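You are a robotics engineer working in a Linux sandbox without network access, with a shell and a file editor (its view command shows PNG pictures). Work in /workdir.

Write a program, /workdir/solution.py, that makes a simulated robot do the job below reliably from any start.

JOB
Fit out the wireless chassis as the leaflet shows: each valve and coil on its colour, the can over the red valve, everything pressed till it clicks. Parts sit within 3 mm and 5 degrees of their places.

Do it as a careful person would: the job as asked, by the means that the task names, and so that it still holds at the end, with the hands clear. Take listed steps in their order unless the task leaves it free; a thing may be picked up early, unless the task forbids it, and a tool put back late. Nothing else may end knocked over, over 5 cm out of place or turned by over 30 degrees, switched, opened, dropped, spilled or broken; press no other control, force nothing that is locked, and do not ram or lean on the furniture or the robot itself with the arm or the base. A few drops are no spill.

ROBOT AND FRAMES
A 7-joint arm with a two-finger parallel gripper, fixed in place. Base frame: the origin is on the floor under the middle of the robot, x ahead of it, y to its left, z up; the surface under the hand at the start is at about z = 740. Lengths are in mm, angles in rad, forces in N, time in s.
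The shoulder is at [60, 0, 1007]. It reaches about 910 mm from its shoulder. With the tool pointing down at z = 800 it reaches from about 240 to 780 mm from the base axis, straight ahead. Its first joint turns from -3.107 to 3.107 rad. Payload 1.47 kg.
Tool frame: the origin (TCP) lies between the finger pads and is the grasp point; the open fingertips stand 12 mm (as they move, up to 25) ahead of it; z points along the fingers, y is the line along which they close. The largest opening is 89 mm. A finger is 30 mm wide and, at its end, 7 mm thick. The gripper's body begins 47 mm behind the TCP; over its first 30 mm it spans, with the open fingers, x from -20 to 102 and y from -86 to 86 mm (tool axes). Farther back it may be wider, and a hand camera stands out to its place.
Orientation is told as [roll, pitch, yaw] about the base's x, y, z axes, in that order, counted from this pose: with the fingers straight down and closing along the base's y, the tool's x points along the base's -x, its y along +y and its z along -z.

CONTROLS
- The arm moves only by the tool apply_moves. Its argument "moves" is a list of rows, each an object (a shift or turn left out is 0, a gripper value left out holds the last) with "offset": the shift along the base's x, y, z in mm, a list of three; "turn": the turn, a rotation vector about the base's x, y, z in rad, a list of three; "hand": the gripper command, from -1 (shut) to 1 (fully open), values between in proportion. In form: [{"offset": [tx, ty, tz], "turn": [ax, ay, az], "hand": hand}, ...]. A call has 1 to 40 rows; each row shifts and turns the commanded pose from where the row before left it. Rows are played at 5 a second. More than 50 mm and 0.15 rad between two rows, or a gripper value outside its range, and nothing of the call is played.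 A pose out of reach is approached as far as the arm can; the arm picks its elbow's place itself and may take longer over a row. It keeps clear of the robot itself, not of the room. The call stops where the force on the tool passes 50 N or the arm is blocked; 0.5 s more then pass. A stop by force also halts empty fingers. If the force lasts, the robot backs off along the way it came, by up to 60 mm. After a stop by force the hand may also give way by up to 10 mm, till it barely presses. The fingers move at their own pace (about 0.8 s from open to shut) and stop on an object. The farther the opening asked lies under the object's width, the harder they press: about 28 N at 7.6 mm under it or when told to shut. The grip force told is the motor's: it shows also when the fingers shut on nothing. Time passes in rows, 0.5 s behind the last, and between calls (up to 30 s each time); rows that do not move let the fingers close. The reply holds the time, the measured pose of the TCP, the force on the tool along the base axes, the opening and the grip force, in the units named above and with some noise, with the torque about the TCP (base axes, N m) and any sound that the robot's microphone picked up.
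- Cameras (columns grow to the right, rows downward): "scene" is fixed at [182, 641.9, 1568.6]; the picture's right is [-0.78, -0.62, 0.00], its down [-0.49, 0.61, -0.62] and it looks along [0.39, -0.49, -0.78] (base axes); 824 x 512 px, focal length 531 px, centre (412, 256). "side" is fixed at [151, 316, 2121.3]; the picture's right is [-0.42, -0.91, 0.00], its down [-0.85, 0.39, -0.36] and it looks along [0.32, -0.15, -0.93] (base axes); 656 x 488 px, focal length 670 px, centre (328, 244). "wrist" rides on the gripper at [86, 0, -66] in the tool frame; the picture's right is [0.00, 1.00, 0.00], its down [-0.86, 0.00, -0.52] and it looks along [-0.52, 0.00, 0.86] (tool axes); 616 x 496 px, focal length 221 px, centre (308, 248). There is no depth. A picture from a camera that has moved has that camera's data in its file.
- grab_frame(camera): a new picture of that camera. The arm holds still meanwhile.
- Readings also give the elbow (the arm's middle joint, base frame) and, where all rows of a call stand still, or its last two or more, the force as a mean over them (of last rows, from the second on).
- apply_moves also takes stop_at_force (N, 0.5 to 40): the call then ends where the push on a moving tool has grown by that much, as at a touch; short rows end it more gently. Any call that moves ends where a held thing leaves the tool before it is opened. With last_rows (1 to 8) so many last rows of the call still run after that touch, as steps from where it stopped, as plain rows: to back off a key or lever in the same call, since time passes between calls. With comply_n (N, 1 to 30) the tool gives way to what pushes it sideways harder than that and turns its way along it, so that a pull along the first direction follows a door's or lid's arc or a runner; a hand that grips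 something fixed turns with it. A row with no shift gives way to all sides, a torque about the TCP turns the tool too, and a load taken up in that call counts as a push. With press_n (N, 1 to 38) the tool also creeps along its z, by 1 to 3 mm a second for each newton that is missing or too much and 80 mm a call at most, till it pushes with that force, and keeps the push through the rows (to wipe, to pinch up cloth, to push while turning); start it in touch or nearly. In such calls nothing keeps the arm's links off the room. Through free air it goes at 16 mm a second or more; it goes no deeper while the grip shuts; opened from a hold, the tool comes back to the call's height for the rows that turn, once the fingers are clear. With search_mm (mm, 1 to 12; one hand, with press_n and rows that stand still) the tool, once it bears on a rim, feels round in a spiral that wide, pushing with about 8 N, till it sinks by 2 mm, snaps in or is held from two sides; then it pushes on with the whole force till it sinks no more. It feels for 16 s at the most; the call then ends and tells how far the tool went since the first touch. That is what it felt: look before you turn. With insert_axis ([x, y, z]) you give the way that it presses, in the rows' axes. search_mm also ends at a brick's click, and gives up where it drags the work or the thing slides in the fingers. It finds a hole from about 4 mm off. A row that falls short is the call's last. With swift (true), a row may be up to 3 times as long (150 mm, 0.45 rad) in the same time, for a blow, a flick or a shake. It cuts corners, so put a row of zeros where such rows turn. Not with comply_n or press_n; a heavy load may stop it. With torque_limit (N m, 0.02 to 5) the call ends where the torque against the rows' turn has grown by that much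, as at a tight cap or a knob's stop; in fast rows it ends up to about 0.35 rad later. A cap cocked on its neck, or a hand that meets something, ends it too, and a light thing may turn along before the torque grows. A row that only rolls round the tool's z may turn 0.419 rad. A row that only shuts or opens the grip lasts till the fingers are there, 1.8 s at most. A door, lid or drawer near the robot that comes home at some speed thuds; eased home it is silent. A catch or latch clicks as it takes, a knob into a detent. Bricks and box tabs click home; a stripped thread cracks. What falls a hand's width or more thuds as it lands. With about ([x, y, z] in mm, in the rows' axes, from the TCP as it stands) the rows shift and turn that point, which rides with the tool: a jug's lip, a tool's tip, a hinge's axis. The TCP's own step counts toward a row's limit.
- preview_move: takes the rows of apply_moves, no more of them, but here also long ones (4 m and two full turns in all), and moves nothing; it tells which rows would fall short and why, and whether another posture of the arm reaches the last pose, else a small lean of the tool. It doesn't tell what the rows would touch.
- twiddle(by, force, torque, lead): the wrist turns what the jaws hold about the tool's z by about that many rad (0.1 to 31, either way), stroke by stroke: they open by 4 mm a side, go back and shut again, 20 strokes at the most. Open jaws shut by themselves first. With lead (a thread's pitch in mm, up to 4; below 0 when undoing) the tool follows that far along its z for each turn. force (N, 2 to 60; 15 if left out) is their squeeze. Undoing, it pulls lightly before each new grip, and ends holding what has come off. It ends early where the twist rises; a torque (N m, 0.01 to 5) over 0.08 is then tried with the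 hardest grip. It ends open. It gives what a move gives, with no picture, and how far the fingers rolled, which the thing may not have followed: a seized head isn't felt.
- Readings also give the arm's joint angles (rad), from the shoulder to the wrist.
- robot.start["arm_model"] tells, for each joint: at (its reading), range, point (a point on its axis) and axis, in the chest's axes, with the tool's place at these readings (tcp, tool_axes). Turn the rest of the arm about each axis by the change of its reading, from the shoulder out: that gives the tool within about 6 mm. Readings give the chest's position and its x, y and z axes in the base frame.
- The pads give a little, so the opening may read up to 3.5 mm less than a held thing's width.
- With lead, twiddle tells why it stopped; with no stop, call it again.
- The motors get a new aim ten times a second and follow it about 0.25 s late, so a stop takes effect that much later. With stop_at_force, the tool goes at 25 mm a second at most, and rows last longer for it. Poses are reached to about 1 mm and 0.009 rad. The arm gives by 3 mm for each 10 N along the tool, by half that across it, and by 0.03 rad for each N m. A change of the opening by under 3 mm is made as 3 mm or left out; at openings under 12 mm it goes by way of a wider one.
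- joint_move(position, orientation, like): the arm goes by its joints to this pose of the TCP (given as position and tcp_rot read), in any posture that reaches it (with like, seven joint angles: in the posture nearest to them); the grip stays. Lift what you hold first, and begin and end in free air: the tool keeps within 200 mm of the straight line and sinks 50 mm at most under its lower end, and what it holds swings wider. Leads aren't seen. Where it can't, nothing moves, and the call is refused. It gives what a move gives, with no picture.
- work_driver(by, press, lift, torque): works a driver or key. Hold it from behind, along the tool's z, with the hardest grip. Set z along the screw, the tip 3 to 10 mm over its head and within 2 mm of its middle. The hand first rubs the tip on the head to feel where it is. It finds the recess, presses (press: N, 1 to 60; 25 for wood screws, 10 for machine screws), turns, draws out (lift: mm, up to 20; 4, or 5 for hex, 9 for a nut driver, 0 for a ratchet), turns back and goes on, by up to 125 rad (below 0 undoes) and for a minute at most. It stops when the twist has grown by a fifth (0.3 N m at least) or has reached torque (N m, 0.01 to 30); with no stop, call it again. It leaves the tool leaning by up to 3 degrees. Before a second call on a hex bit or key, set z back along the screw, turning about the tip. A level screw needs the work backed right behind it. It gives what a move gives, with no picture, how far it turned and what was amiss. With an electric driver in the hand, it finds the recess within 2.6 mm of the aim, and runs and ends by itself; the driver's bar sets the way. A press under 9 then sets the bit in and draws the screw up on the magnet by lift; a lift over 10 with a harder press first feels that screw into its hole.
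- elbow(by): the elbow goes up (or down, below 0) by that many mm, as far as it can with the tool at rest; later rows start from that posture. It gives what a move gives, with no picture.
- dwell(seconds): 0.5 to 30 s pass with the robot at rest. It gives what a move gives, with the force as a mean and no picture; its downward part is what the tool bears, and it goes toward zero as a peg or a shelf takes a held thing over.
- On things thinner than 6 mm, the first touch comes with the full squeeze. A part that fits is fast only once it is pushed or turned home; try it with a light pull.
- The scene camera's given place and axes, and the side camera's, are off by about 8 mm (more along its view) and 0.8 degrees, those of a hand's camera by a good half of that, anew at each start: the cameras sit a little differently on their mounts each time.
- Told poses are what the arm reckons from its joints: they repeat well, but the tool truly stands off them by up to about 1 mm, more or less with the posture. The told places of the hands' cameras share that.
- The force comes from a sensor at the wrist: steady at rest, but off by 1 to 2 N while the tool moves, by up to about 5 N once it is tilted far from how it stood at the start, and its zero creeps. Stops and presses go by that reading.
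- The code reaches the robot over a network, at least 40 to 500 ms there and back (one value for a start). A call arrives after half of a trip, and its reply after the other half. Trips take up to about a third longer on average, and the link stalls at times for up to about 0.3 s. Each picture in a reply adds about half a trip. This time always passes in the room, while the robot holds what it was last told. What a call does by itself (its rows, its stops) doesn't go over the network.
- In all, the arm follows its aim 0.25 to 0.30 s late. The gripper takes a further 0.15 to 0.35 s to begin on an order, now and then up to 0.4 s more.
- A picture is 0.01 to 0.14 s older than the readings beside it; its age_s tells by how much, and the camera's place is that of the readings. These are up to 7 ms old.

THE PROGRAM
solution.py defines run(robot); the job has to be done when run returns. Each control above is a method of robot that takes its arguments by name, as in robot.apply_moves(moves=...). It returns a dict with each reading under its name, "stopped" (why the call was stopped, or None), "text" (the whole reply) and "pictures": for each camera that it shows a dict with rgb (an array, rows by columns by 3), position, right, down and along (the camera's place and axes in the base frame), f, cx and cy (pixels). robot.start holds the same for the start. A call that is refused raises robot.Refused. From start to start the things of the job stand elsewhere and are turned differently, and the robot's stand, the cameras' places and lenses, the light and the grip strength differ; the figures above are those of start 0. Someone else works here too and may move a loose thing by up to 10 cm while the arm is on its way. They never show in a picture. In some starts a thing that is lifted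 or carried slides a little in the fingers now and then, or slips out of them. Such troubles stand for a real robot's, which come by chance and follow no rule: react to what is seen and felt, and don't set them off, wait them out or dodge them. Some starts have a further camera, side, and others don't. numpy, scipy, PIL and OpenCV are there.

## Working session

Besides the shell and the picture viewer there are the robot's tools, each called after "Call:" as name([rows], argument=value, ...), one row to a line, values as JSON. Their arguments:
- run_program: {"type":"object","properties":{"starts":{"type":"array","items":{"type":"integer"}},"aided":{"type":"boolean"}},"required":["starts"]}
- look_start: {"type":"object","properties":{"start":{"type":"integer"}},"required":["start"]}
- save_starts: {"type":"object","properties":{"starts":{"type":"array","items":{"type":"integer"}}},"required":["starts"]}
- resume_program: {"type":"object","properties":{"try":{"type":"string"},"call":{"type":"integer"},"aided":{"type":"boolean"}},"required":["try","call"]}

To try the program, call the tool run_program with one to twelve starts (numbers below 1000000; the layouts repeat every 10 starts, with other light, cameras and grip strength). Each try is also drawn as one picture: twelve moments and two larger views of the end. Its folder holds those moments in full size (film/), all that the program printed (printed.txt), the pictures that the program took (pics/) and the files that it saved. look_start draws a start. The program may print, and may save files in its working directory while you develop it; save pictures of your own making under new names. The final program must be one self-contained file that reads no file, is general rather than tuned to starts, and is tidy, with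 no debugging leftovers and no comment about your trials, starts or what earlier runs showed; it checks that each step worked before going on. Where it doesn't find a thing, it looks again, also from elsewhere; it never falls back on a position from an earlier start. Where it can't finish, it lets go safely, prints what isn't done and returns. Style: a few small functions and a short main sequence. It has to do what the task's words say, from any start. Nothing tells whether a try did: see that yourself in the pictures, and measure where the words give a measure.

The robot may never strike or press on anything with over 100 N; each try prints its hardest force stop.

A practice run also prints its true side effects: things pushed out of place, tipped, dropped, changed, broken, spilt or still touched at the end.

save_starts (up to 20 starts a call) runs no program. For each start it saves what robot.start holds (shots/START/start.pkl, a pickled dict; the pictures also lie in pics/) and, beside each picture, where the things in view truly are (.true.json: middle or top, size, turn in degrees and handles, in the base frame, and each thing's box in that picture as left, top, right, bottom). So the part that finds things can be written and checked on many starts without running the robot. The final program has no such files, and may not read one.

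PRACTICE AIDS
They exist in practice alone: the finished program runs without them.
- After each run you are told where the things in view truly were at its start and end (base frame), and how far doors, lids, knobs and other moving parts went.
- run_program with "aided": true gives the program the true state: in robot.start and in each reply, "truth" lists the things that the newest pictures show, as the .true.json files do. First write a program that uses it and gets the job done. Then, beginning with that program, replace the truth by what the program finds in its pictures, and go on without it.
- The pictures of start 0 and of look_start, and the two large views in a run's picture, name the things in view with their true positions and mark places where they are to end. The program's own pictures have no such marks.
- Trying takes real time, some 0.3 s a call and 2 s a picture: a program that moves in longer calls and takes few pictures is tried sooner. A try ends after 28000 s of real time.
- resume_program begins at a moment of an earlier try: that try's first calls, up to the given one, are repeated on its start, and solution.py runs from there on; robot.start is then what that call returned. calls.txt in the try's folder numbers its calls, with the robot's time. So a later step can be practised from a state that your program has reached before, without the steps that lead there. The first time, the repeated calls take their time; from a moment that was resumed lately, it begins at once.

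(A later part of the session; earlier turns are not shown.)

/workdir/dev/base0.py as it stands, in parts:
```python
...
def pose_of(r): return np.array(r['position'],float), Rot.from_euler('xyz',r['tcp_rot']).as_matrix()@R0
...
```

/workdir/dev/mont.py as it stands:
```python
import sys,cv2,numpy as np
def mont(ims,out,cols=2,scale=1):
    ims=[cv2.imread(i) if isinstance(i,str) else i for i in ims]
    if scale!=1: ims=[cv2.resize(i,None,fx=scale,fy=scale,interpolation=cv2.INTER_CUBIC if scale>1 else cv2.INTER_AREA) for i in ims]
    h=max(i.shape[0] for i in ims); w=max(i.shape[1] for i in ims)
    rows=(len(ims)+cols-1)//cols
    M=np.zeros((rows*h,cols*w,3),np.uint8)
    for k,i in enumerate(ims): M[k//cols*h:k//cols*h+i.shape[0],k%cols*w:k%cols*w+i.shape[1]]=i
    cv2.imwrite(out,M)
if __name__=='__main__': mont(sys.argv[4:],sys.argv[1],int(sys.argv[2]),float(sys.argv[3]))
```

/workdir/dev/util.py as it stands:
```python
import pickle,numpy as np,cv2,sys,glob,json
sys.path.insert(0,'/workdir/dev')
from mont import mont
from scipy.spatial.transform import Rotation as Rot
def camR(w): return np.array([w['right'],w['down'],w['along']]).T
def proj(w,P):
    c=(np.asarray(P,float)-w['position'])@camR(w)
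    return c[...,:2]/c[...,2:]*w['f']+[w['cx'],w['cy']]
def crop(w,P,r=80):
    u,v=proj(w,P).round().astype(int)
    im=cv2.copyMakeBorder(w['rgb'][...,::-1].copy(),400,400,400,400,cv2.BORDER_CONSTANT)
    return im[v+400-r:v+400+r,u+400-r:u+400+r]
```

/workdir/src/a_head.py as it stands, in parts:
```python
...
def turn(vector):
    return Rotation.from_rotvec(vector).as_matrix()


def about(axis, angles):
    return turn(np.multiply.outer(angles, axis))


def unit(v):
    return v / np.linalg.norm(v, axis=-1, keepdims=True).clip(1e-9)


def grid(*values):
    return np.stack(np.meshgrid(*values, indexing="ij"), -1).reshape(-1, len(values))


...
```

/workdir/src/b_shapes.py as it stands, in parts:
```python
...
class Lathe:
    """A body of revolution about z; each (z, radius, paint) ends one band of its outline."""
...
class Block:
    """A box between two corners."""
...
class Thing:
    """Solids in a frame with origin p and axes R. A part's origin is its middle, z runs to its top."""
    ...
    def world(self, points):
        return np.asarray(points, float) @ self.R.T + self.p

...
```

View /workdir/v/a.png

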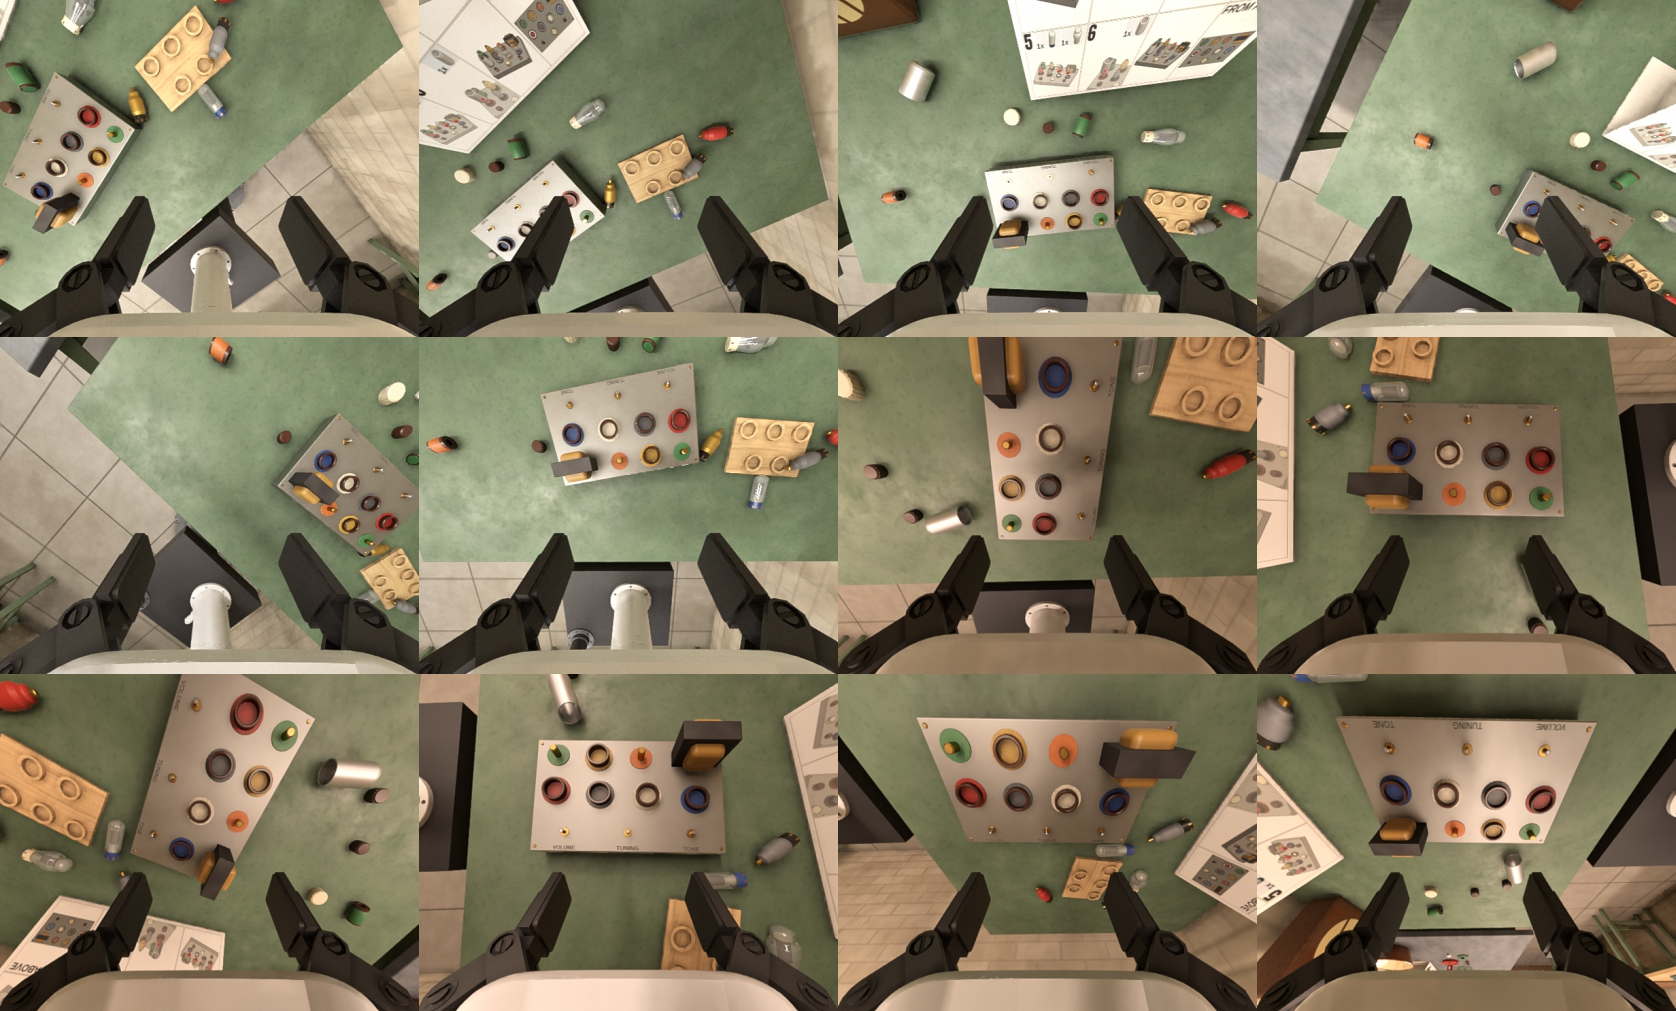

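```bash
cd /workdir; cat > src/a2_paint.py <<'EOF'

# ---------------------------------------------------------------- colours

# Mean and spread of (log brightness, redness, blueness), with the bench's green as white.
PAINTS = {
@@PAINTS@@
}
PAINT = {name: k for k, name in enumerate(PAINTS)}
HIDDEN = len(PAINTS)


def hue(rgb):
    total = rgb.sum(-1) + 0.15
    return np.stack([np.log(total / 3), (rgb[..., 0] - rgb[..., 1]) / total,
                     (rgb[..., 2] - rgb[..., 1]) / total], -1)


def likelihoods(bench):
    """Log likelihood of every paint for every colour code, given the bench's colour."""
    hues = hue(grid(*[np.arange(2, 256, 4.0)] * 3) / bench)
    table = np.zeros((HIDDEN + 1, len(hues)), np.float32)
    for k, (mean, spread, link) in enumerate(PAINTS.values()):
        light, red, blue = ((hues - mean) / spread).T
        far = light ** 2 + red ** 2 + (blue - link * red) ** 2 / (1 - link ** 2)
        peak = -np.log(np.prod(spread) * np.sqrt(1 - link ** 2))
        table[k] = np.maximum(peak - 5 * np.log1p(far / 7), 1.0)
    return table


def colour_code(rgb):
    return (rgb.clip(0, 255).astype(np.int32) >> 2) @ np.array([4096, 64, 1], np.int32)


def bench_colour(pictures):
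    rgb = np.concatenate([cv2.blur(p["rgb"], (5, 5))[:260:4, ::4].reshape(-1, 3) for p in pictures]) + 1.0
    green = (2 * rgb[:, 1] - rgb[:, 0] - rgb[:, 2]) / rgb.sum(1)
    return np.median(rgb[np.abs(green - np.percentile(green, 70)) < 0.04], 0)

EOF
cat > src/c_models.py <<'EOF'

class Part(Thing):
    """A loose part; waist is the stretch (from, to, diameter) that the fingers may hold."""

    def __init__(self, name, outline, waist, paint):
        self.length = max(o[0] for o in outline)
        self.radius = max(o[1] for o in outline)
        self.waist, self.paint = waist, PAINT[paint]
        body = Lathe(outline, -Z * self.length / 2)
        super().__init__(name, [body], min(9.0, self.length / 3))
        self.outline = np.array([o[:2] for o in outline], float) - [self.length / 2, 0]


def knob(name, r, paint):
    return Part(name, [(0, 0), (0, 3.5, "black"), (0, r, paint), (18.5, r - 1, paint),
                       (20, r - 2, paint), (20, 0, paint)], (0, 20, 2 * r - 1), paint)


def coil(length, paint):
    return Part(paint + " coil", [(0, 0), (0, 5.5, "black"), (0, 15, "brown"), (7, 15, "brown"),
                                  (length - 4, 15, paint), (length, 15, "brown"),
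                                  (length, 11, "brown"), (length, 0, paint)], (0, length, 30), paint)


def metal_valve(paint):
    return Part(paint + " valve", [(0, 0), (0, 13, "black"), (17, 13, "black"), (22, 15, paint),
                                   (48, 15, paint), (58, 11, paint), (66, 11, paint), (70, 6, paint),
                                   (70, 3.5, paint), (78, 3.5, "brass"), (78, 0, "brass")], (22, 48, 30), paint)


def glass_valve(name, base, bulb, waist):
    return Part(name, [(0, 0), (0, 13, base), (17, 13, base)] + [(z, r, "glass") for z, r in bulb],
                waist, "glass")


PARTS = [
    knob("large knob", 18.5, "cream"), knob("small knob", 13.5, "brown"), knob("other small knob", 13.5, "brown"),
    coil(40, "orange"), coil(50, "green"),
    metal_valve("grey"), metal_valve("gold"), metal_valve("red"),
    glass_valve("slim valve", "blue", [(21, 14), (72, 14), (80, 10), (84, 0)], (22, 70, 28)),
    glass_valve("large valve", "cream", [(30, 15), (48, 20.5), (58, 20.5), (70, 15), (82, 14), (88, 9), (90, 0)],
                (46, 60, 41)),
    Part("can", [(60, 0), (0, 21, "inside"), (0, 22, "tin"), (68, 22, "tin"), (74, 18, "tin"), (74, 10, "tin"),
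                 (74, 0, "inside")], (0, 68, 44), "tin"),
]
DECK = 40.0
SEATS = {
    "large knob": (0, -64), "small knob": (-102, -64), "other small knob": (102, -64),
    "orange coil": (20, 64), "green coil": (-120, 68),
    "grey valve": (-47, -1), "gold valve": (-51, 64), "red valve": (-121, 5),
    "slim valve": (109, -7), "large valve": (30, -3),
}
SEAT_PAINTS = {"grey valve": "slate", "gold valve": "gold", "red valve": "red", "slim valve": "blue",
               "large valve": "cream", "orange coil": "orange", "green coil": "green"}


def fitting(name):
    """The shaft, peg or socket on the chassis that takes this part."""
    paint = SEAT_PAINTS.get(name)
    if "knob" in name:
        outline = [(0, 7, "brass"), (2, 7, "brass"), (2, 3, "brass"), (14, 3, "tin"), (14, 0, "tin")]
    elif "coil" in name:
        outline = [(0, 19.5), (0.5, 19.5, paint), (0.5, 5, paint), (18, 5, "brass"), (18, 0, "brass")]
    else:
        outline = [(0, 23.5), (0.5, 23.5, paint), (0.5, 18, paint), (10, 18, "brown"), (10, 14, "brown"),
                   (0.5, 14, "brown"), (0.5, 0, paint)]
    return Lathe(outline, (*SEATS[name], DECK))


CHASSIS = Thing("chassis", [Block((-155, -95, 0), (155, 95, DECK), "steel"),
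                            Block((72, 50, DECK), (140, 76, 104), "black"),
                            Block((84, 36, DECK + 12), (128, 90, 92), "gold")]
                + [fitting(name) for name in SEATS], 20.0)
RACK = Thing("rack", [Block((-90, -62, 0), (90, 62, 10), "wood")], 16.0)
LEAFLET = Thing("leaflet", [Block((-210, -96 + 12 * k, 33 * k), (210, 96, 33 * k + 33), "paper")
                            for k in range(8)], 40.0)
SPEAKER = Thing("loudspeaker", [Block((-120, -65, 0), (120, 65, 240), "teak")], 30.0)

EOF
cat > src/d_vision.py <<'EOF'

# ---------------------------------------------------------------- vision

def hand_solids(opening):
    """Fingers, links and body of the gripper, in the tool frame."""
    tip, w = finger_tip(opening), opening / 2
    solids = [Block((-24, -90, -120), (24, 90, -44), "black")]
    for s in (-1, 1):
        solids += [Block((-16, s * w, tip - 40), (16, s * (w + 9), tip + 1), "black"),
                   Block((-17, s * (w - 1), -50), (17, s * (w + 44), tip - 34), "black")]
    return solids


def finger_tip(opening):
    """How far the fingertips stand ahead of the TCP."""
    return np.sqrt(55 ** 2 - (opening / 2 - 9) ** 2) - 30


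class Camera:
    """The hand camera: its told place in the tool frame, its true offset from that, its colours."""

    def __init__(self, picture, p, R):
        self.p, self.R = R.T @ (picture["position"] - p), R.T @ told_axes(picture)
        self.error = np.zeros(6)
        self.likelihood = None


def told_axes(picture):
    return Rotation.from_matrix(np.column_stack([picture[k] for k in ("right", "down", "along")])).as_matrix()


class View:
    """One picture of the hand camera, and what the known things should look like in it."""

    def __init__(self, picture, camera, opening):
        self.camera, self.f, self.centre = camera, picture["f"], np.array([picture["cx"], picture["cy"]]) - 0.5
        self.told = np.array(picture["position"], float), told_axes(picture)
        self.rgb = cv2.GaussianBlur(picture["rgb"].astype(np.float32), (0, 0), 0.7)
        self.code = colour_code(self.rgb)
        self.size = np.array(self.code.shape[::-1])
        self.hand = Thing("hand", hand_solids(opening), 500.0)
        self.hand.R = self.told[1] @ camera.R.T
        self.hand.p = self.told[0] - self.hand.R @ camera.p

    def pose(self, error=None):
        error = self.camera.error if error is None else error
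        return self.told[0] + self.told[1] @ error[:3], self.told[1] @ turn(error[3:])

    def project(self, points, error=None):
        eye, axes = self.pose(error)
        local = (points - eye) @ axes
        depth = local[..., 2].clip(5)
        return local[..., :2] / depth[..., None] * self.f + self.centre, depth

    def rays(self, pixels):
        flat = (pixels - self.centre) / self.f
        return flat @ self.pose()[1].T[:2] + self.pose()[1][:, 2]

    def clear(self):
        """Starts the expected picture with the bare bench and the hand."""
        eye = self.pose()[0]
        self.ray = self.rays(grid(*map(np.arange, self.size)).reshape(*self.size, 2).swapaxes(0, 1)).astype(np.float32)
        self.depth = (TABLE_Z - eye[2]) / self.ray[..., 2].clip(None, -1e-3)
        ground = eye[:2] + self.depth[..., None] * self.ray[..., :2]
        on_bench = ((ground > BENCH[0]) & (ground < BENCH[1])).all(-1)
        self.paint = np.where(on_bench, PAINT["bench"], HIDDEN).astype(np.int8)
        self.owned = np.zeros(self.paint.shape, bool)
        self.draw(self.hand)
        self.paint[self.owned] = HIDDEN
        return self

    def draw(self, thing):
        """Adds a thing to the expected picture; owned then marks its pixels."""
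        self.owned = np.zeros(self.paint.shape, bool)
        eye = thing.local(self.pose()[0])
        for solid in thing.solids:
            corners = self.project(thing.world(solid.middle + grid(*[(-1, 1)] * 3) * solid.half))[0]
            (u0, v0), (u1, v1) = np.array([corners.min(0) - 1, corners.max(0) + 2]).clip(0, self.size).astype(int)
            box = np.s_[v0:v1, u0:u1]
            with np.errstate(all="ignore"):
                for depth, paint in solid.hit(eye, self.ray[box] @ thing.R):
                    nearer = (depth > 0) & (depth < self.depth[box])
                    self.depth[box][nearer], self.paint[box][nearer] = depth[nearer], paint
                    self.owned[box] |= nearer
        return self

    def expect(self, things):
        self.clear()
        for thing in things:
            self.draw(thing)
        return self

    def showing(self, thing):
        other = copy.copy(self)
        other.depth, other.paint = self.depth.copy(), self.paint.copy()
        return other.draw(thing)

    def gain(self, paint, v, u):
        """How much better these paints explain these pixels than the expected picture does."""
        table, code, expected = self.camera.likelihood, self.code[v, u], self.paint[v, u]
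        return (table[paint, code] - table[expected, code]) * (expected != HIDDEN)


BENCH = np.array([[225.0, -700.0], [1100.0, 700.0]])


def evidence(views, skin, p, R):
    """The gain, weighted by area, for each of many poses of a surface."""
    points, normals, areas, paints = skin
    points, normals = p[:, None] + points @ R.swapaxes(1, 2), normals @ R.swapaxes(1, 2)
    total = np.zeros(len(p))
    for view in views:
        pixel, depth = view.project(points)
        inside = ((pixel > 0) & (pixel < view.size - 1)).all(-1)
        if inside.any():
            u, v = np.moveaxis(np.where(inside[..., None], pixel + 0.5, 0).astype(int), -1, 0)
            facing = np.einsum("ijk,ijk->ij", normals, view.pose()[0] - points).clip(0) / (depth + 1)
            seen = inside & (depth < view.depth[v, u] + 8)
            total += (areas * facing.clip(0, 1) * seen * view.gain(paints, v, u)).sum(1)
    return total


def likely_places(views, places, paint, radius, count):
    """Those of the places where a level patch of this paint explains the pictures best."""
    points = np.vstack([np.zeros(3), about(Z, np.arange(6) * PI / 3) @ X * radius])
    patch = points, np.tile(Z, (7, 1)), np.ones(7), np.full(7, paint)
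    score = evidence(views, patch, places, np.eye(3)[None])
    return places[np.argsort(-score)[:count]]


def climb(views, thing, shift, swing, rounds=7):
    """Improves a pose by random steps that shrink; returns the thing and its evidence."""
    rng = np.random.default_rng(0)
    for k in range(rounds):
        steps = rng.normal(size=(60, 6)) * np.r_[shift, swing] * 0.75 ** k * rng.random((60, 1))
        steps[0] = 0
        p, R = thing.p + steps[:, :3], turn(steps[:, 3:]) @ thing.R
        score = evidence(views, thing.skin, p, R)
        thing = thing.at(p[score.argmax()], R[score.argmax()])
    return thing, score.max()


def edges(view, thing, reach):
    """Pairs the thing's expected edges with the picture's: model points, normals, found pixels."""
    shown = view.showing(thing)
    tag = shown.paint + 32 * shown.owned.astype(np.int8)
    pairs = []
    for step in ((0, 1), (1, 0)):
        first = np.argwhere((tag != np.roll(tag, np.negative(step), (0, 1)))[8:-8, 8:-8]) + 8
        pairs.append(np.stack([first, first + step], 1))
    pairs = np.concatenate(pairs)
    a, b = tuple(pairs[:, 0].T), tuple(pairs[:, 1].T)
    swap = np.where(shown.owned[a] & shown.owned[b], shown.depth[a] > shown.depth[b], shown.owned[b])
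    pairs[swap] = pairs[swap, ::-1]
    a, b = tuple(pairs[:, 0].T), tuple(pairs[:, 1].T)
    keep = (shown.owned[a] & (shown.paint[b] != HIDDEN) & (shown.paint[a] != shown.paint[b])
            & (shown.depth[a] < shown.depth[b] + 6))
    pairs = pairs[keep][::1 + keep.sum() // 900]
    if not len(pairs):
        return np.zeros((0, 3)), np.zeros((0, 2)), np.zeros((0, 2))
    a, b = tuple(pairs[:, 0].T), tuple(pairs[:, 1].T)
    pixel = pairs.mean(1)[:, ::-1]

    around = grid(*[np.arange(-3, 4)] * 2)
    around = around[np.hypot(*around.T) < 3.3]
    near = [tag[tuple(np.moveaxis(pairs[:, k, None] + around, -1, 0))] for k in (0, 1)]
    normal = unit(sum((n == tag[b][:, None]) * 1.0 - (n == tag[a][:, None]) for n in near) @ around)[:, ::-1]
    wide = [tag[tuple(np.round(pixel + s * normal).astype(int).T[::-1])] == tag[side] for s, side in ((-1.8, a), (1.8, b))]

    offsets = np.arange(-reach - 2, reach + 2.1, 0.5)
    line = (pixel[:, None] + offsets[:, None] * normal[:, None]).astype(np.float32)
    rgb = cv2.remap(view.rgb, line[..., 0], line[..., 1], cv2.INTER_LINEAR, borderMode=cv2.BORDER_REPLICATE)
    code, table = colour_code(rgb), view.camera.likelihood
    inner = 1 / (1 + np.exp(table[shown.paint[b][:, None], code] - table[shown.paint[a][:, None], code]))
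    slope = np.linalg.norm(rgb[:, 2:] - rgb[:, :-2], axis=-1)
    before, here, after = slope[:, 2:-4], slope[:, 3:-3], slope[:, 4:-2]
    agree = inner[:, :-8] * (1 - inner[:, 8:])
    score = (here >= before) * (here > after) * np.sqrt(here) * agree / (1 + (offsets[4:-4] / reach) ** 2)
    best = np.arange(len(score)), score.argmax(1)
    bend = (2 * here - before - after)[best].clip(1e-6)
    offset = offsets[4:-4][best[1]] + 0.25 * (after - before)[best] / bend
    good = wide[0] & wide[1] & (score[best] > 0.25)
    points = view.pose()[0] + view.rays(pixel) * shown.depth[a][:, None]
    return thing.local(points[good]), normal[good], (pixel + offset[:, None] * normal)[good]


def fit(views, thing, spread, reaches=(5, 3, 2), camera_spread=None):
    """Moves the thing, and optionally the camera, till expected and seen edges agree.

    spread holds how far the thing may plausibly be off, as shifts and turns in the base frame.
    """
    camera, start = views[0].camera, thing
    scale = np.r_[spread, np.zeros(6) if camera_spread is None else camera_spread]
    free, x, error = scale > 0, np.zeros(12), camera.error.copy()

    def state(values):
        x[free] = values * scale[free]
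        return start.at(start.p + x[:3], turn(x[3:6]) @ start.R), error + x[6:]

    def misfit(values, found):
        moved, shifted = state(values)
        return np.concatenate([((view.project(moved.world(points), shifted)[0] - pixel) * normal).sum(1)
                               for view, (points, normal, pixel) in zip(views, found)])

    values = np.zeros(free.sum())
    for reach in reaches:
        found = [edges(view, thing, reach) for view in views]
        for _ in range(4):
            r = misfit(values, found)
            J = np.column_stack([(misfit(values + 1e-3 * e, found) - r) / 1e-3 for e in np.eye(len(values))])
            weight = 0.25 / (1 + (r / (0.25 * reach)) ** 2)
            values = values - np.linalg.solve(J.T @ (J * weight[:, None]) + np.eye(len(values)),
                                              J.T @ (r * weight) + values)
        thing, camera.error = state(values)
        if camera_spread is not None:
            for view in views:
                view.clear()
    thing.agreed = int((np.abs(misfit(values, found)) < 0.8).sum())
    return thing


def quality(views, thing):
    """The summed gain and the number of the pixels that the thing covers."""
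    total = count = 0
    for view in views:
        shown = view.showing(thing)
        v, u = np.nonzero(shown.owned & (view.paint != HIDDEN))
        total, count = total + view.gain(shown.paint[v, u], v, u).sum(), count + len(v)
    return total, count


def find_fixture(views, thing, area, yaws):
    """Finds a big thing that stands on the bench within this area."""
    (x0, y0), (x1, y1) = area
    block = thing.solids[0]
    places = grid(np.arange(x0, x1, 20.0), np.arange(y0, y1, 20.0), [TABLE_Z + 2 * block.half[2]])
    places = likely_places(views, places, block.paint, 0.8 * block.half[1], 40) * [1, 1, 0] + Z * TABLE_Z
    p, R = np.repeat(places, len(yaws), 0), np.tile(about(Z, yaws), (len(places), 1, 1))
    best = np.argsort(-evidence(views, thing.skin, p, R))[:6]
    tries = [climb(views, thing.at(p[k], R[k]), (15, 15, 0), (0, 0, 0.12), 10) for k in best]
    return max(tries, key=lambda t: t[1])[0]

EOF
cat > dev/paints.json <<'EOF'
{}
EOF
cat > dev/build.py <<'EOF'
import glob,json,sys,os
os.chdir('/workdir')
def source():
    s=''.join(open(f).read() for f in sorted(glob.glob('src/*.py')))
    P=json.load(open('dev/paints.json'))
    rows=['    "%s": ((%.2f, %.3f, %.3f), (%.2f, %.3f, %.3f), %.1f),'%(k,*v[0],*v[1],v[2]) for k,v in P.items()]
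    return s.replace('@@PAINTS@@','\n'.join(rows))
if __name__=='__main__':
    s=source(); open('dev/sol.py','w').write(s)
    if len(sys.argv)>1:
        open('solution.py','w').write(s+''.join(open(f).read() for f in sys.argv[1:] if f!='-'))
EOF
python3 - <<'EOF'
import numpy as np,json
b=np.array([92,104,80.])
C=dict(bench=((92,104,80),.3,.012),steel=((135,125,113),.4,.015),red=((150,40,35),.4,.08),gold=((160,120,50),.45,.04),grey=((100,94,90),.35,.015),slate=((80,76,74),.35,.02),cream=((195,178,145),.3,.02),blue=((42,55,110),.35,.07),green=((58,110,58),.35,.035),orange=((175,92,52),.35,.04),brown=((68,44,37),.45,.05),black=((35,30,28),.5,.04),wood=((175,132,85),.25,.02),glass=((112,113,102),.35,.02),paper=((195,182,168),.3,.015),brass=((150,110,50),.5,.05),tin=((150,140,128),.45,.025),inside=((60,55,50),.5,.03),teak=((80,42,25),.45,.05))
P={}
for k,(c,sl,sc) in C.items():
    r=np.array(c)/b; t=r.sum()+.15
    P[k]=[[np.log(t/3),(r[0]-r[1])/t,(r[2]-r[1])/t],[sl,sc,sc],0]
json.dump(P,open('dev/paints.json','w'))
EOF
cat > dev/t1.py <<'EOF'
import sys,time; sys.path.insert(0,'/workdir/dev')
from util import *
from base0 import pose_of
from sol import *
def load(i):
    L=pickle.load(open(f'/workdir/data/log{i}.pkl','rb')); s=pickle.load(open(f'/workdir/shots/{i}/start.pkl','rb'))
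    cam=Camera(s['pictures']['wrist'],*pose_of(s))
    cam.bench=bench_colour([r['pictures']['wrist'] for r in L[:6]]); cam.likelihood=likelihoods(cam.bench)
    return L,cam,[View(r['pictures']['wrist'],cam,88.7) for r in L]
def overlay(view,things,s=2):
    view.expect(things); im=cv2.resize(view.rgb[...,::-1].clip(0,255).astype(np.uint8),None,fx=s,fy=s,interpolation=cv2.INTER_CUBIC)
    t=cv2.resize(view.paint.astype(np.uint8),None,fx=s,fy=s,interpolation=cv2.INTER_NEAREST)
    im[(t!=np.roll(t,1,0))|(t!=np.roll(t,1,1))]=(255,255,0); return im
if __name__=='__main__':
  out={}
  for i in map(int,sys.argv[1:]):
    L,cam,V=load(i); t=time.time()
    for v in V[:12]: v.clear()
    t1=time.time()
    c=find_fixture(V[:6],CHASSIS,((330,-300),(720,320)),np.arange(36)*PI/18)
    t2=time.time(); c0=c
    c=fit(V[:12],c,(20,20,1,0,0,.1),(12,9,6,4,3,2),(10,10,10,.02,.02,.02))
    tr=[x for x in L[6]['truth'] if 'chassis' in x['name']][0]
    print(i,cam.bench,c0.p.round(),c.p.round(1),np.degrees(np.arctan2(c.R[1,0],c.R[0,0])).round(1),tr['centre'],tr['yaw'],cam.error[:3].round(1),cam.error[3:].round(4),c.agreed,np.round([t1-t,t2-t1,time.time()-t2],1))
    out[i]=(c.p,c.R,cam.error)
    pickle.dump(out[i],open(f'data/cal{i}.pkl','wb'))
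  mont([overlay(V[k],[c]) for k in (7,9)],'v/a.png',2,0.8)
EOF
python3 dev/build.py; python3 dev/t1.py 10 11 12 13 14 15 16 17 18 19
```

```text
10 [87. 95. 72.] [560.  55. 740.] [561.3  57.2 744.3] -89.7 [563.0, 57.0, 792.0] -90.0 [ -1.2   2.  -10.8] [0.0024 0.0011 0.    ] 4529 [0.4 1.9 3.2]
11 [76. 85. 65.] [512.   9. 740.] [506.2  11.1 744.5] -161.3 [507.0, 10.0, 792.0] -161.0 [-2.4  2.5  5.9] [ 0.0079  0.0023 -0.0049] 4854 [0.3 1.8 3.2]
12 [82. 92. 70.] [537. 113. 740.] [525.5 116.  744.3] 2.6 [525.0, 118.0, 792.0] 3.0 [1.6 5.8 2.3] [ 0.0026 -0.0013  0.0002] 4587 [0.3 1.8 3.4]
13 [126. 139. 105.] [553.   8. 740.] [542.3  16.4 744.1] 99.5 [542.0, 16.0, 792.0] 100.0 [-5.8  6.8  6.9] [0.0107 0.0018 0.0021] 4143 [0.3 1.8 3.1]
14 [ 98. 108.  83.] [460. -20. 740.] [456.2  -8.1 744.5] 9.1 [456.0, -7.0, 792.0] 9.0 [-5.5  2.5  6.7] [ 0.0154 -0.0002  0.0039] 4934 [0.3 1.7 3.1]
15 [ 96. 104.  76.] [422.  19. 740.] [428.8  22.8 744.6] -80.7 [429.0, 23.0, 792.0] -81.0 [ 0.1  2.2 -0.4] [0.0109 0.0049 0.0011] 4180 [0.3 1.8 3.2]
16 [78. 88. 66.] [478.  66. 740.] [480.5  61.2 743.8] 17.1 [480.0, 62.0, 792.0] 17.0 [ 5.6  3.8 -8.6] [ 0.0101  0.0044 -0.0001] 4944 [0.3 1.8 3.2]
17 [97. 97. 68.] [503. -19. 740.] [499.4 -14.5 744.4] -3.0 [499.0, -14.0, 792.0] -3.0 [ 0.   2.  -2.8] [-0.0022 -0.0009  0.0033] 4758 [0.3 1.8 3.2]
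18 [88. 96. 73.] [491. 124. 740.] [482.7 129.7 744.5] -178.4 [483.0, 128.0, 792.0] -178.0 [-3.8  4.1  2. ] [ 0.0011 -0.0002 -0.003 ] 4905 [0.3 1.7 3.2]
19 [ 99. 111.  83.] [466.  27. 740.] [465.3  34.3 744.8] -52.2 [465.0, 36.0, 792.0] -52.0 [-3.4 -0.3 -4.4] [-0.005   0.0027 -0.0051] 4399 [0.3 1.8 3.3]
```

View /workdir/v/a.png

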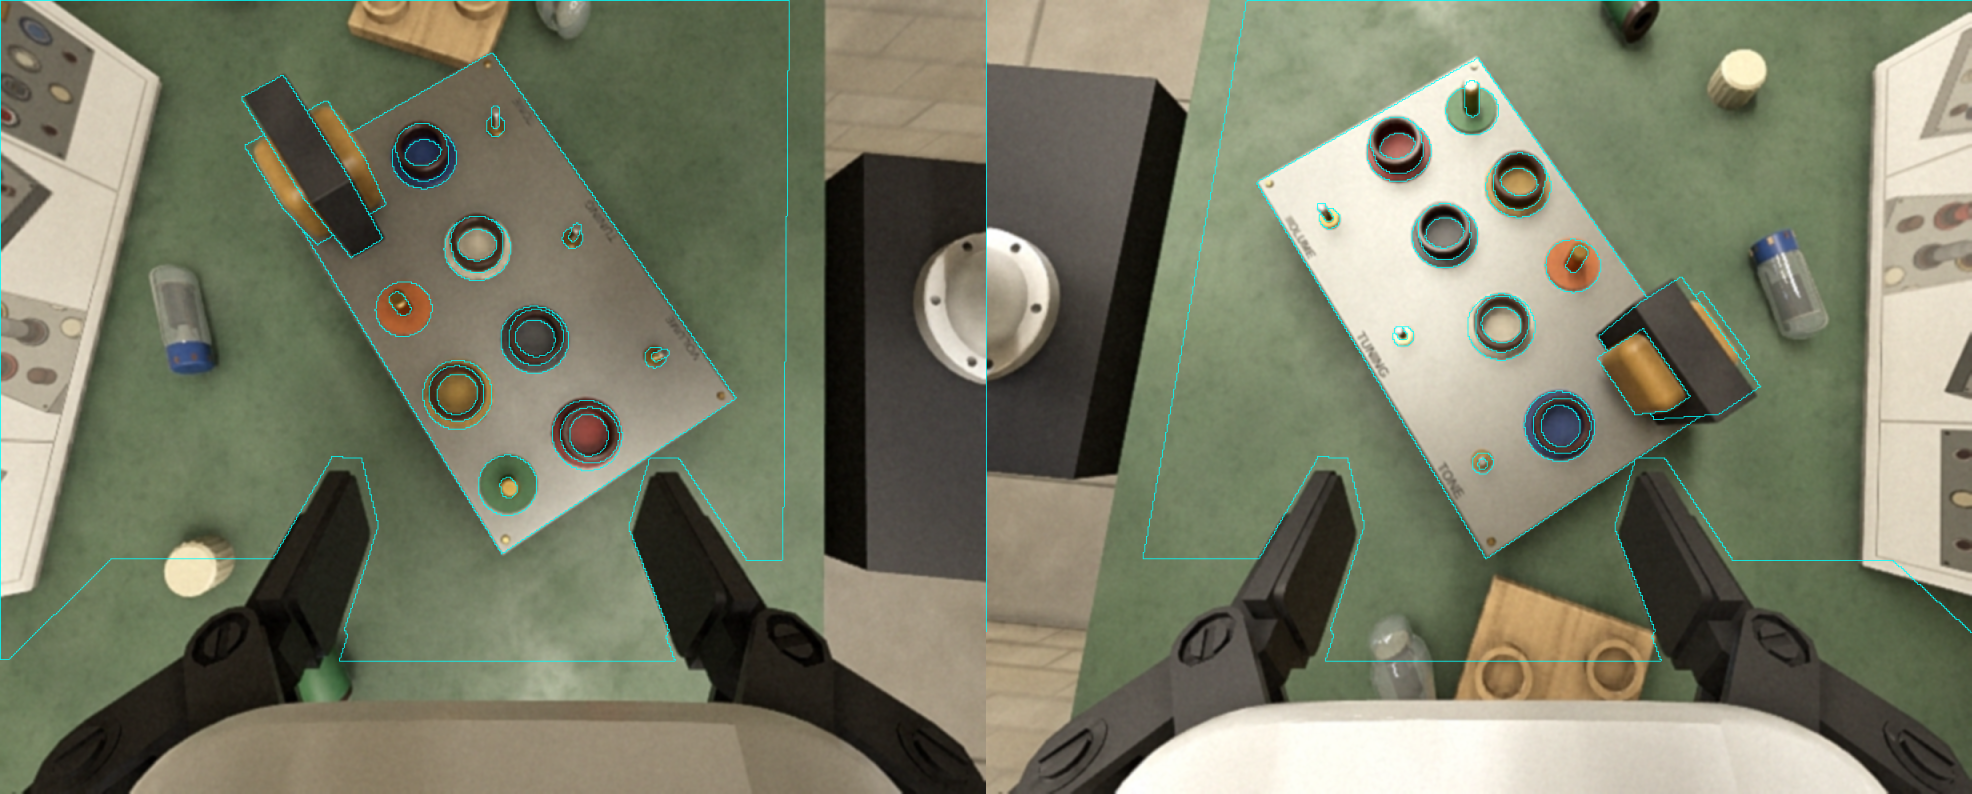

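```bash
cd /workdir; sed -i 's/^DECK = 40.0/DECK = 44.0/' src/c_models.py; python3 dev/build.py; python3 dev/t1.py 10 11 12 13 14 15 16 17 18 19 >/dev/null; cat > dev/t2.py <<'EOF'
from t1 import *
import sol
# bundle: free pose a view; shared: seats, outline corners, box size, lens
names=list(SEATS); kinds={'knob':0,'coil':1,'valve':2}
def verts(s):
    v=[(b[0],b[1]) for b in s.bands]+[(s.bands[-1][2],s.bands[-1][3])]; return np.array(v,float)
G=[];per={}
cols={}
def col(k): return cols.setdefault(k,len(cols))
rows=[]
for i in range(10,20):
    L,cam,V=load(i); p,R,cam.error=pickle.load(open(f'data/cal{i}.pkl','rb')); c=CHASSIS.at(p,R)
    for vi,v in enumerate(V[6:12]):
        v.clear(); cc=fit([v],c,(2,2,2,.01,.01,.01),(3,2)); P,n,px=edges(v,cc,2)
        f=lambda Q:((v.project(cc.world(Q))[0]-px)*n).sum(1)
        r=f(P); D=np.stack([(f(P+0.01*e)-r)/0.01 for e in np.eye(3)],1)
        uv=(v.project(cc.world(P))[0]-v.centre); rad=(uv*n).sum(1)
        for k in range(len(P)):
            e={}
            for a in range(3): e[col(('v',i,vi,a))]=D[k,a]; e[col(('v',i,vi,3+a))]=np.cross(P[k],D[k])[a]/100
            e[col('k1')]=rad[k]*(uv[k]**2).sum()/220**2/100; e[col('f')]=rad[k]/100
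            d=[np.hypot(*(P[k,:2]-SEATS[nm])) for nm in names]; j=int(np.argmin(d)); nm=names[j]
            if d[j]<24.8 and P[k,2]<DECK+22 and P[k,2]>DECK-.3 and abs(P[k,1])<94:
                vs=verts(c.solids[3+j]); m=np.argmin(np.hypot(vs[:,0]-(P[k,2]-DECK),vs[:,1]-d[j]))
                if np.hypot(vs[m,0]-(P[k,2]-DECK),vs[m,1]-d[j])>1.5: continue
                kind=nm.split()[-1]
                key=(i,nm) if 'per' in sys.argv else (0,nm)
                e[col(('x',)+key)]=D[k,0]; e[col(('y',)+key)]=D[k,1]
                e[col(('r',kind,*vs[m]))]=D[k,:2]@(P[k,:2]-SEATS[nm])/d[j]; e[col(('z',kind,*vs[m]))]=D[k,2]
            elif abs(P[k,2]-DECK)<1.5 and (abs(P[k,0])>153.5 or abs(P[k,1])>93.5):
                e[col('grow')]=D[k,0]*np.sign(P[k,0]) if abs(P[k,0])>153.5 else D[k,1]*np.sign(P[k,1])
            else: continue
            rows.append((e,r[k]))
import scipy.sparse as sp
A=sp.lil_matrix((len(rows),len(cols)))
for k,(e,r) in enumerate(rows):
    for j,x in e.items(): A[k,j]=x
A=A.tocsr(); r=np.array([x[1] for x in rows]); x=np.zeros(len(cols))
pr=np.array([1e4 if k=='grow' else 0.3 for k in cols])
for it in range(5):
    w=1/(1+((r+A@x)/0.4)**2); H=(A.T@sp.diags(w)@A).toarray()+np.diag(pr); x=-np.linalg.solve(H,A.T@(w*r))
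sd=np.sqrt(np.diag(np.linalg.inv(H)))*.3
print('rms',np.median(np.abs(r)),np.median(np.abs(r+A@x)))
for k in ('k1','f','grow'): print(k,x[cols[k]].round(3),sd[cols[k]].round(3))
for nm in names:
    print(nm,*[(np.array(SEATS[nm])+[x[cols[('x',i,nm)]],x[cols[('y',i,nm)]]]).round(1) for i in (range(10,20) if 'per' in sys.argv else [0])])
if 'per' not in sys.argv:
  for k in sorted(k for k in cols if k[0]=='r'): print(k[1],'z',round(k[2]+x[cols[('z',)+k[1:]]],2),'r',round(k[3]+x[cols[k]],2),'from',k[2],k[3],sd[cols[k]].round(2))
EOF
cd dev; ln -sfn ../data data; ln -sfn ../v v; python3 t2.py per; python3 t2.py
```

```text
rms 0.39853854477401884 0.25485484491527405
k1 0.173 0.015
f 0.043 0.024
grow -0.003 0.003
large knob [  0.2 -64.2] [  0.2 -63.8] [  0.  -64.2] [ -0.6 -64.1] [ -0.2 -64. ] [  0.  -64.3] [  0. -64.] [ -0.1 -64.1] [  0.  -64.1] [  0.5 -64.5]
small knob [-101.  -64.] [-100.8  -63.9] [-100.9  -64.3] [-102.1  -64.1] [-101.2  -64.2] [-101.1  -64.1] [-101.   -64.2] [-101.   -64.2] [-100.9  -63.9] [-100.6  -64.4]
other small knob [101.1 -64.5] [101.1 -63.9] [101.  -64.2] [100.9 -64.3] [100.7 -64.2] [101.1 -64.4] [100.8 -64. ] [101. -64.] [101.4 -63.9] [101.1 -64.5]
orange coil [20.3 62.7] [20.1 63. ] [19.9 62.7] [19.8 62.7] [19.8 62.8] [20.3 63.1] [19.9 62.8] [20.  62.9] [20.2 63. ] [20.7 62.5]
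green coil [-118.7   66.8] [-118.8   66.9] [-118.9   66.7] [-119.    67.3] [-119.    66.8] [-118.9   67.2] [-119.    66.8] [-119.   67.] [-118.8   67.1] [-118.7   66.8]
grey valve [-46.3  -1.7] [-46.4  -1.6] [-46.5  -1.6] [-47.   -1.4] [-46.6  -1.6] [-46.5  -1.5] [-46.6  -1.5] [-46.6  -1.5] [-46.5  -1.4] [-46.1  -1.9]
gold valve [-50.2  62.8] [-50.3  63. ] [-50.5  62.9] [-50.5  63.2] [-50.6  62.9] [-50.4  63.1] [-50.6  63. ] [-50.5  63.1] [-50.3  63.1] [-50.   62.7]
red valve [-119.     4.4] [-118.9    4.5] [-119.     4.4] [-120.1    4.9] [-119.2    4.4] [-119.3    4.6] [-119.1    4.5] [-119.1    4.5] [-118.9    4.7] [-118.8    4.2]
slim valve [108.7  -7.8] [108.7  -7.5] [108.6  -7.6] [108.6  -7.9] [108.5  -7.5] [108.9  -7.8] [108.6  -7.5] [108.6  -7.4] [108.6  -7.6] [109.  -8.]
large valve [30.3 -3.7] [30.2 -3.4] [30.1 -3.6] [29.8 -3.3] [30.  -3.6] [30.2 -3.6] [30.  -3.5] [30.1 -3.6] [30.1 -3.5] [30.6 -4. ]
rms 0.39853854477401884 0.25902152048832144
k1 0.157 0.014
f 0.059 0.024
grow -0.004 0.003
large knob [  0.1 -64.1]
small knob [-100.8  -64.1]
other small knob [100.9 -64.1]
orange coil [20.2 62.7]
green coil [-118.7   66.8]
grey valve [-46.4  -1.6]
gold valve [-50.3  62.9]
red valve [-118.9    4.4]
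slim valve [108.6  -7.7]
large valve [30.2 -3.6]
coil z 1.01 r 18.85 from 0.0 19.5 0.06
coil z 2.32 r 5.49 from 0.5 5.0 0.06
coil z 1.78 r 19.15 from 0.5 19.5 0.01
coil z 19.41 r 5.37 from 18.0 5.0 0.03
knob z 0.39 r 6.62 from 0.0 7.0 0.05
knob z 2.91 r 2.42 from 2.0 3.0 0.07
knob z 2.68 r 6.99 from 2.0 7.0 0.01
knob z 15.11 r 2.61 from 14.0 3.0 0.03
valve z 0.79 r 23.15 from 0.0 23.5 0.05
valve z 2.66 r 14.26 from 0.5 14.0 0.02
valve z 2.33 r 18.16 from 0.5 18.0 0.02
valve z 1.6 r 23.49 from 0.5 23.5 0.01
valve z 11.23 r 13.77 from 10.0 14.0 0.01
valve z 11.78 r 18.49 from 10.0 18.0 0.01
```

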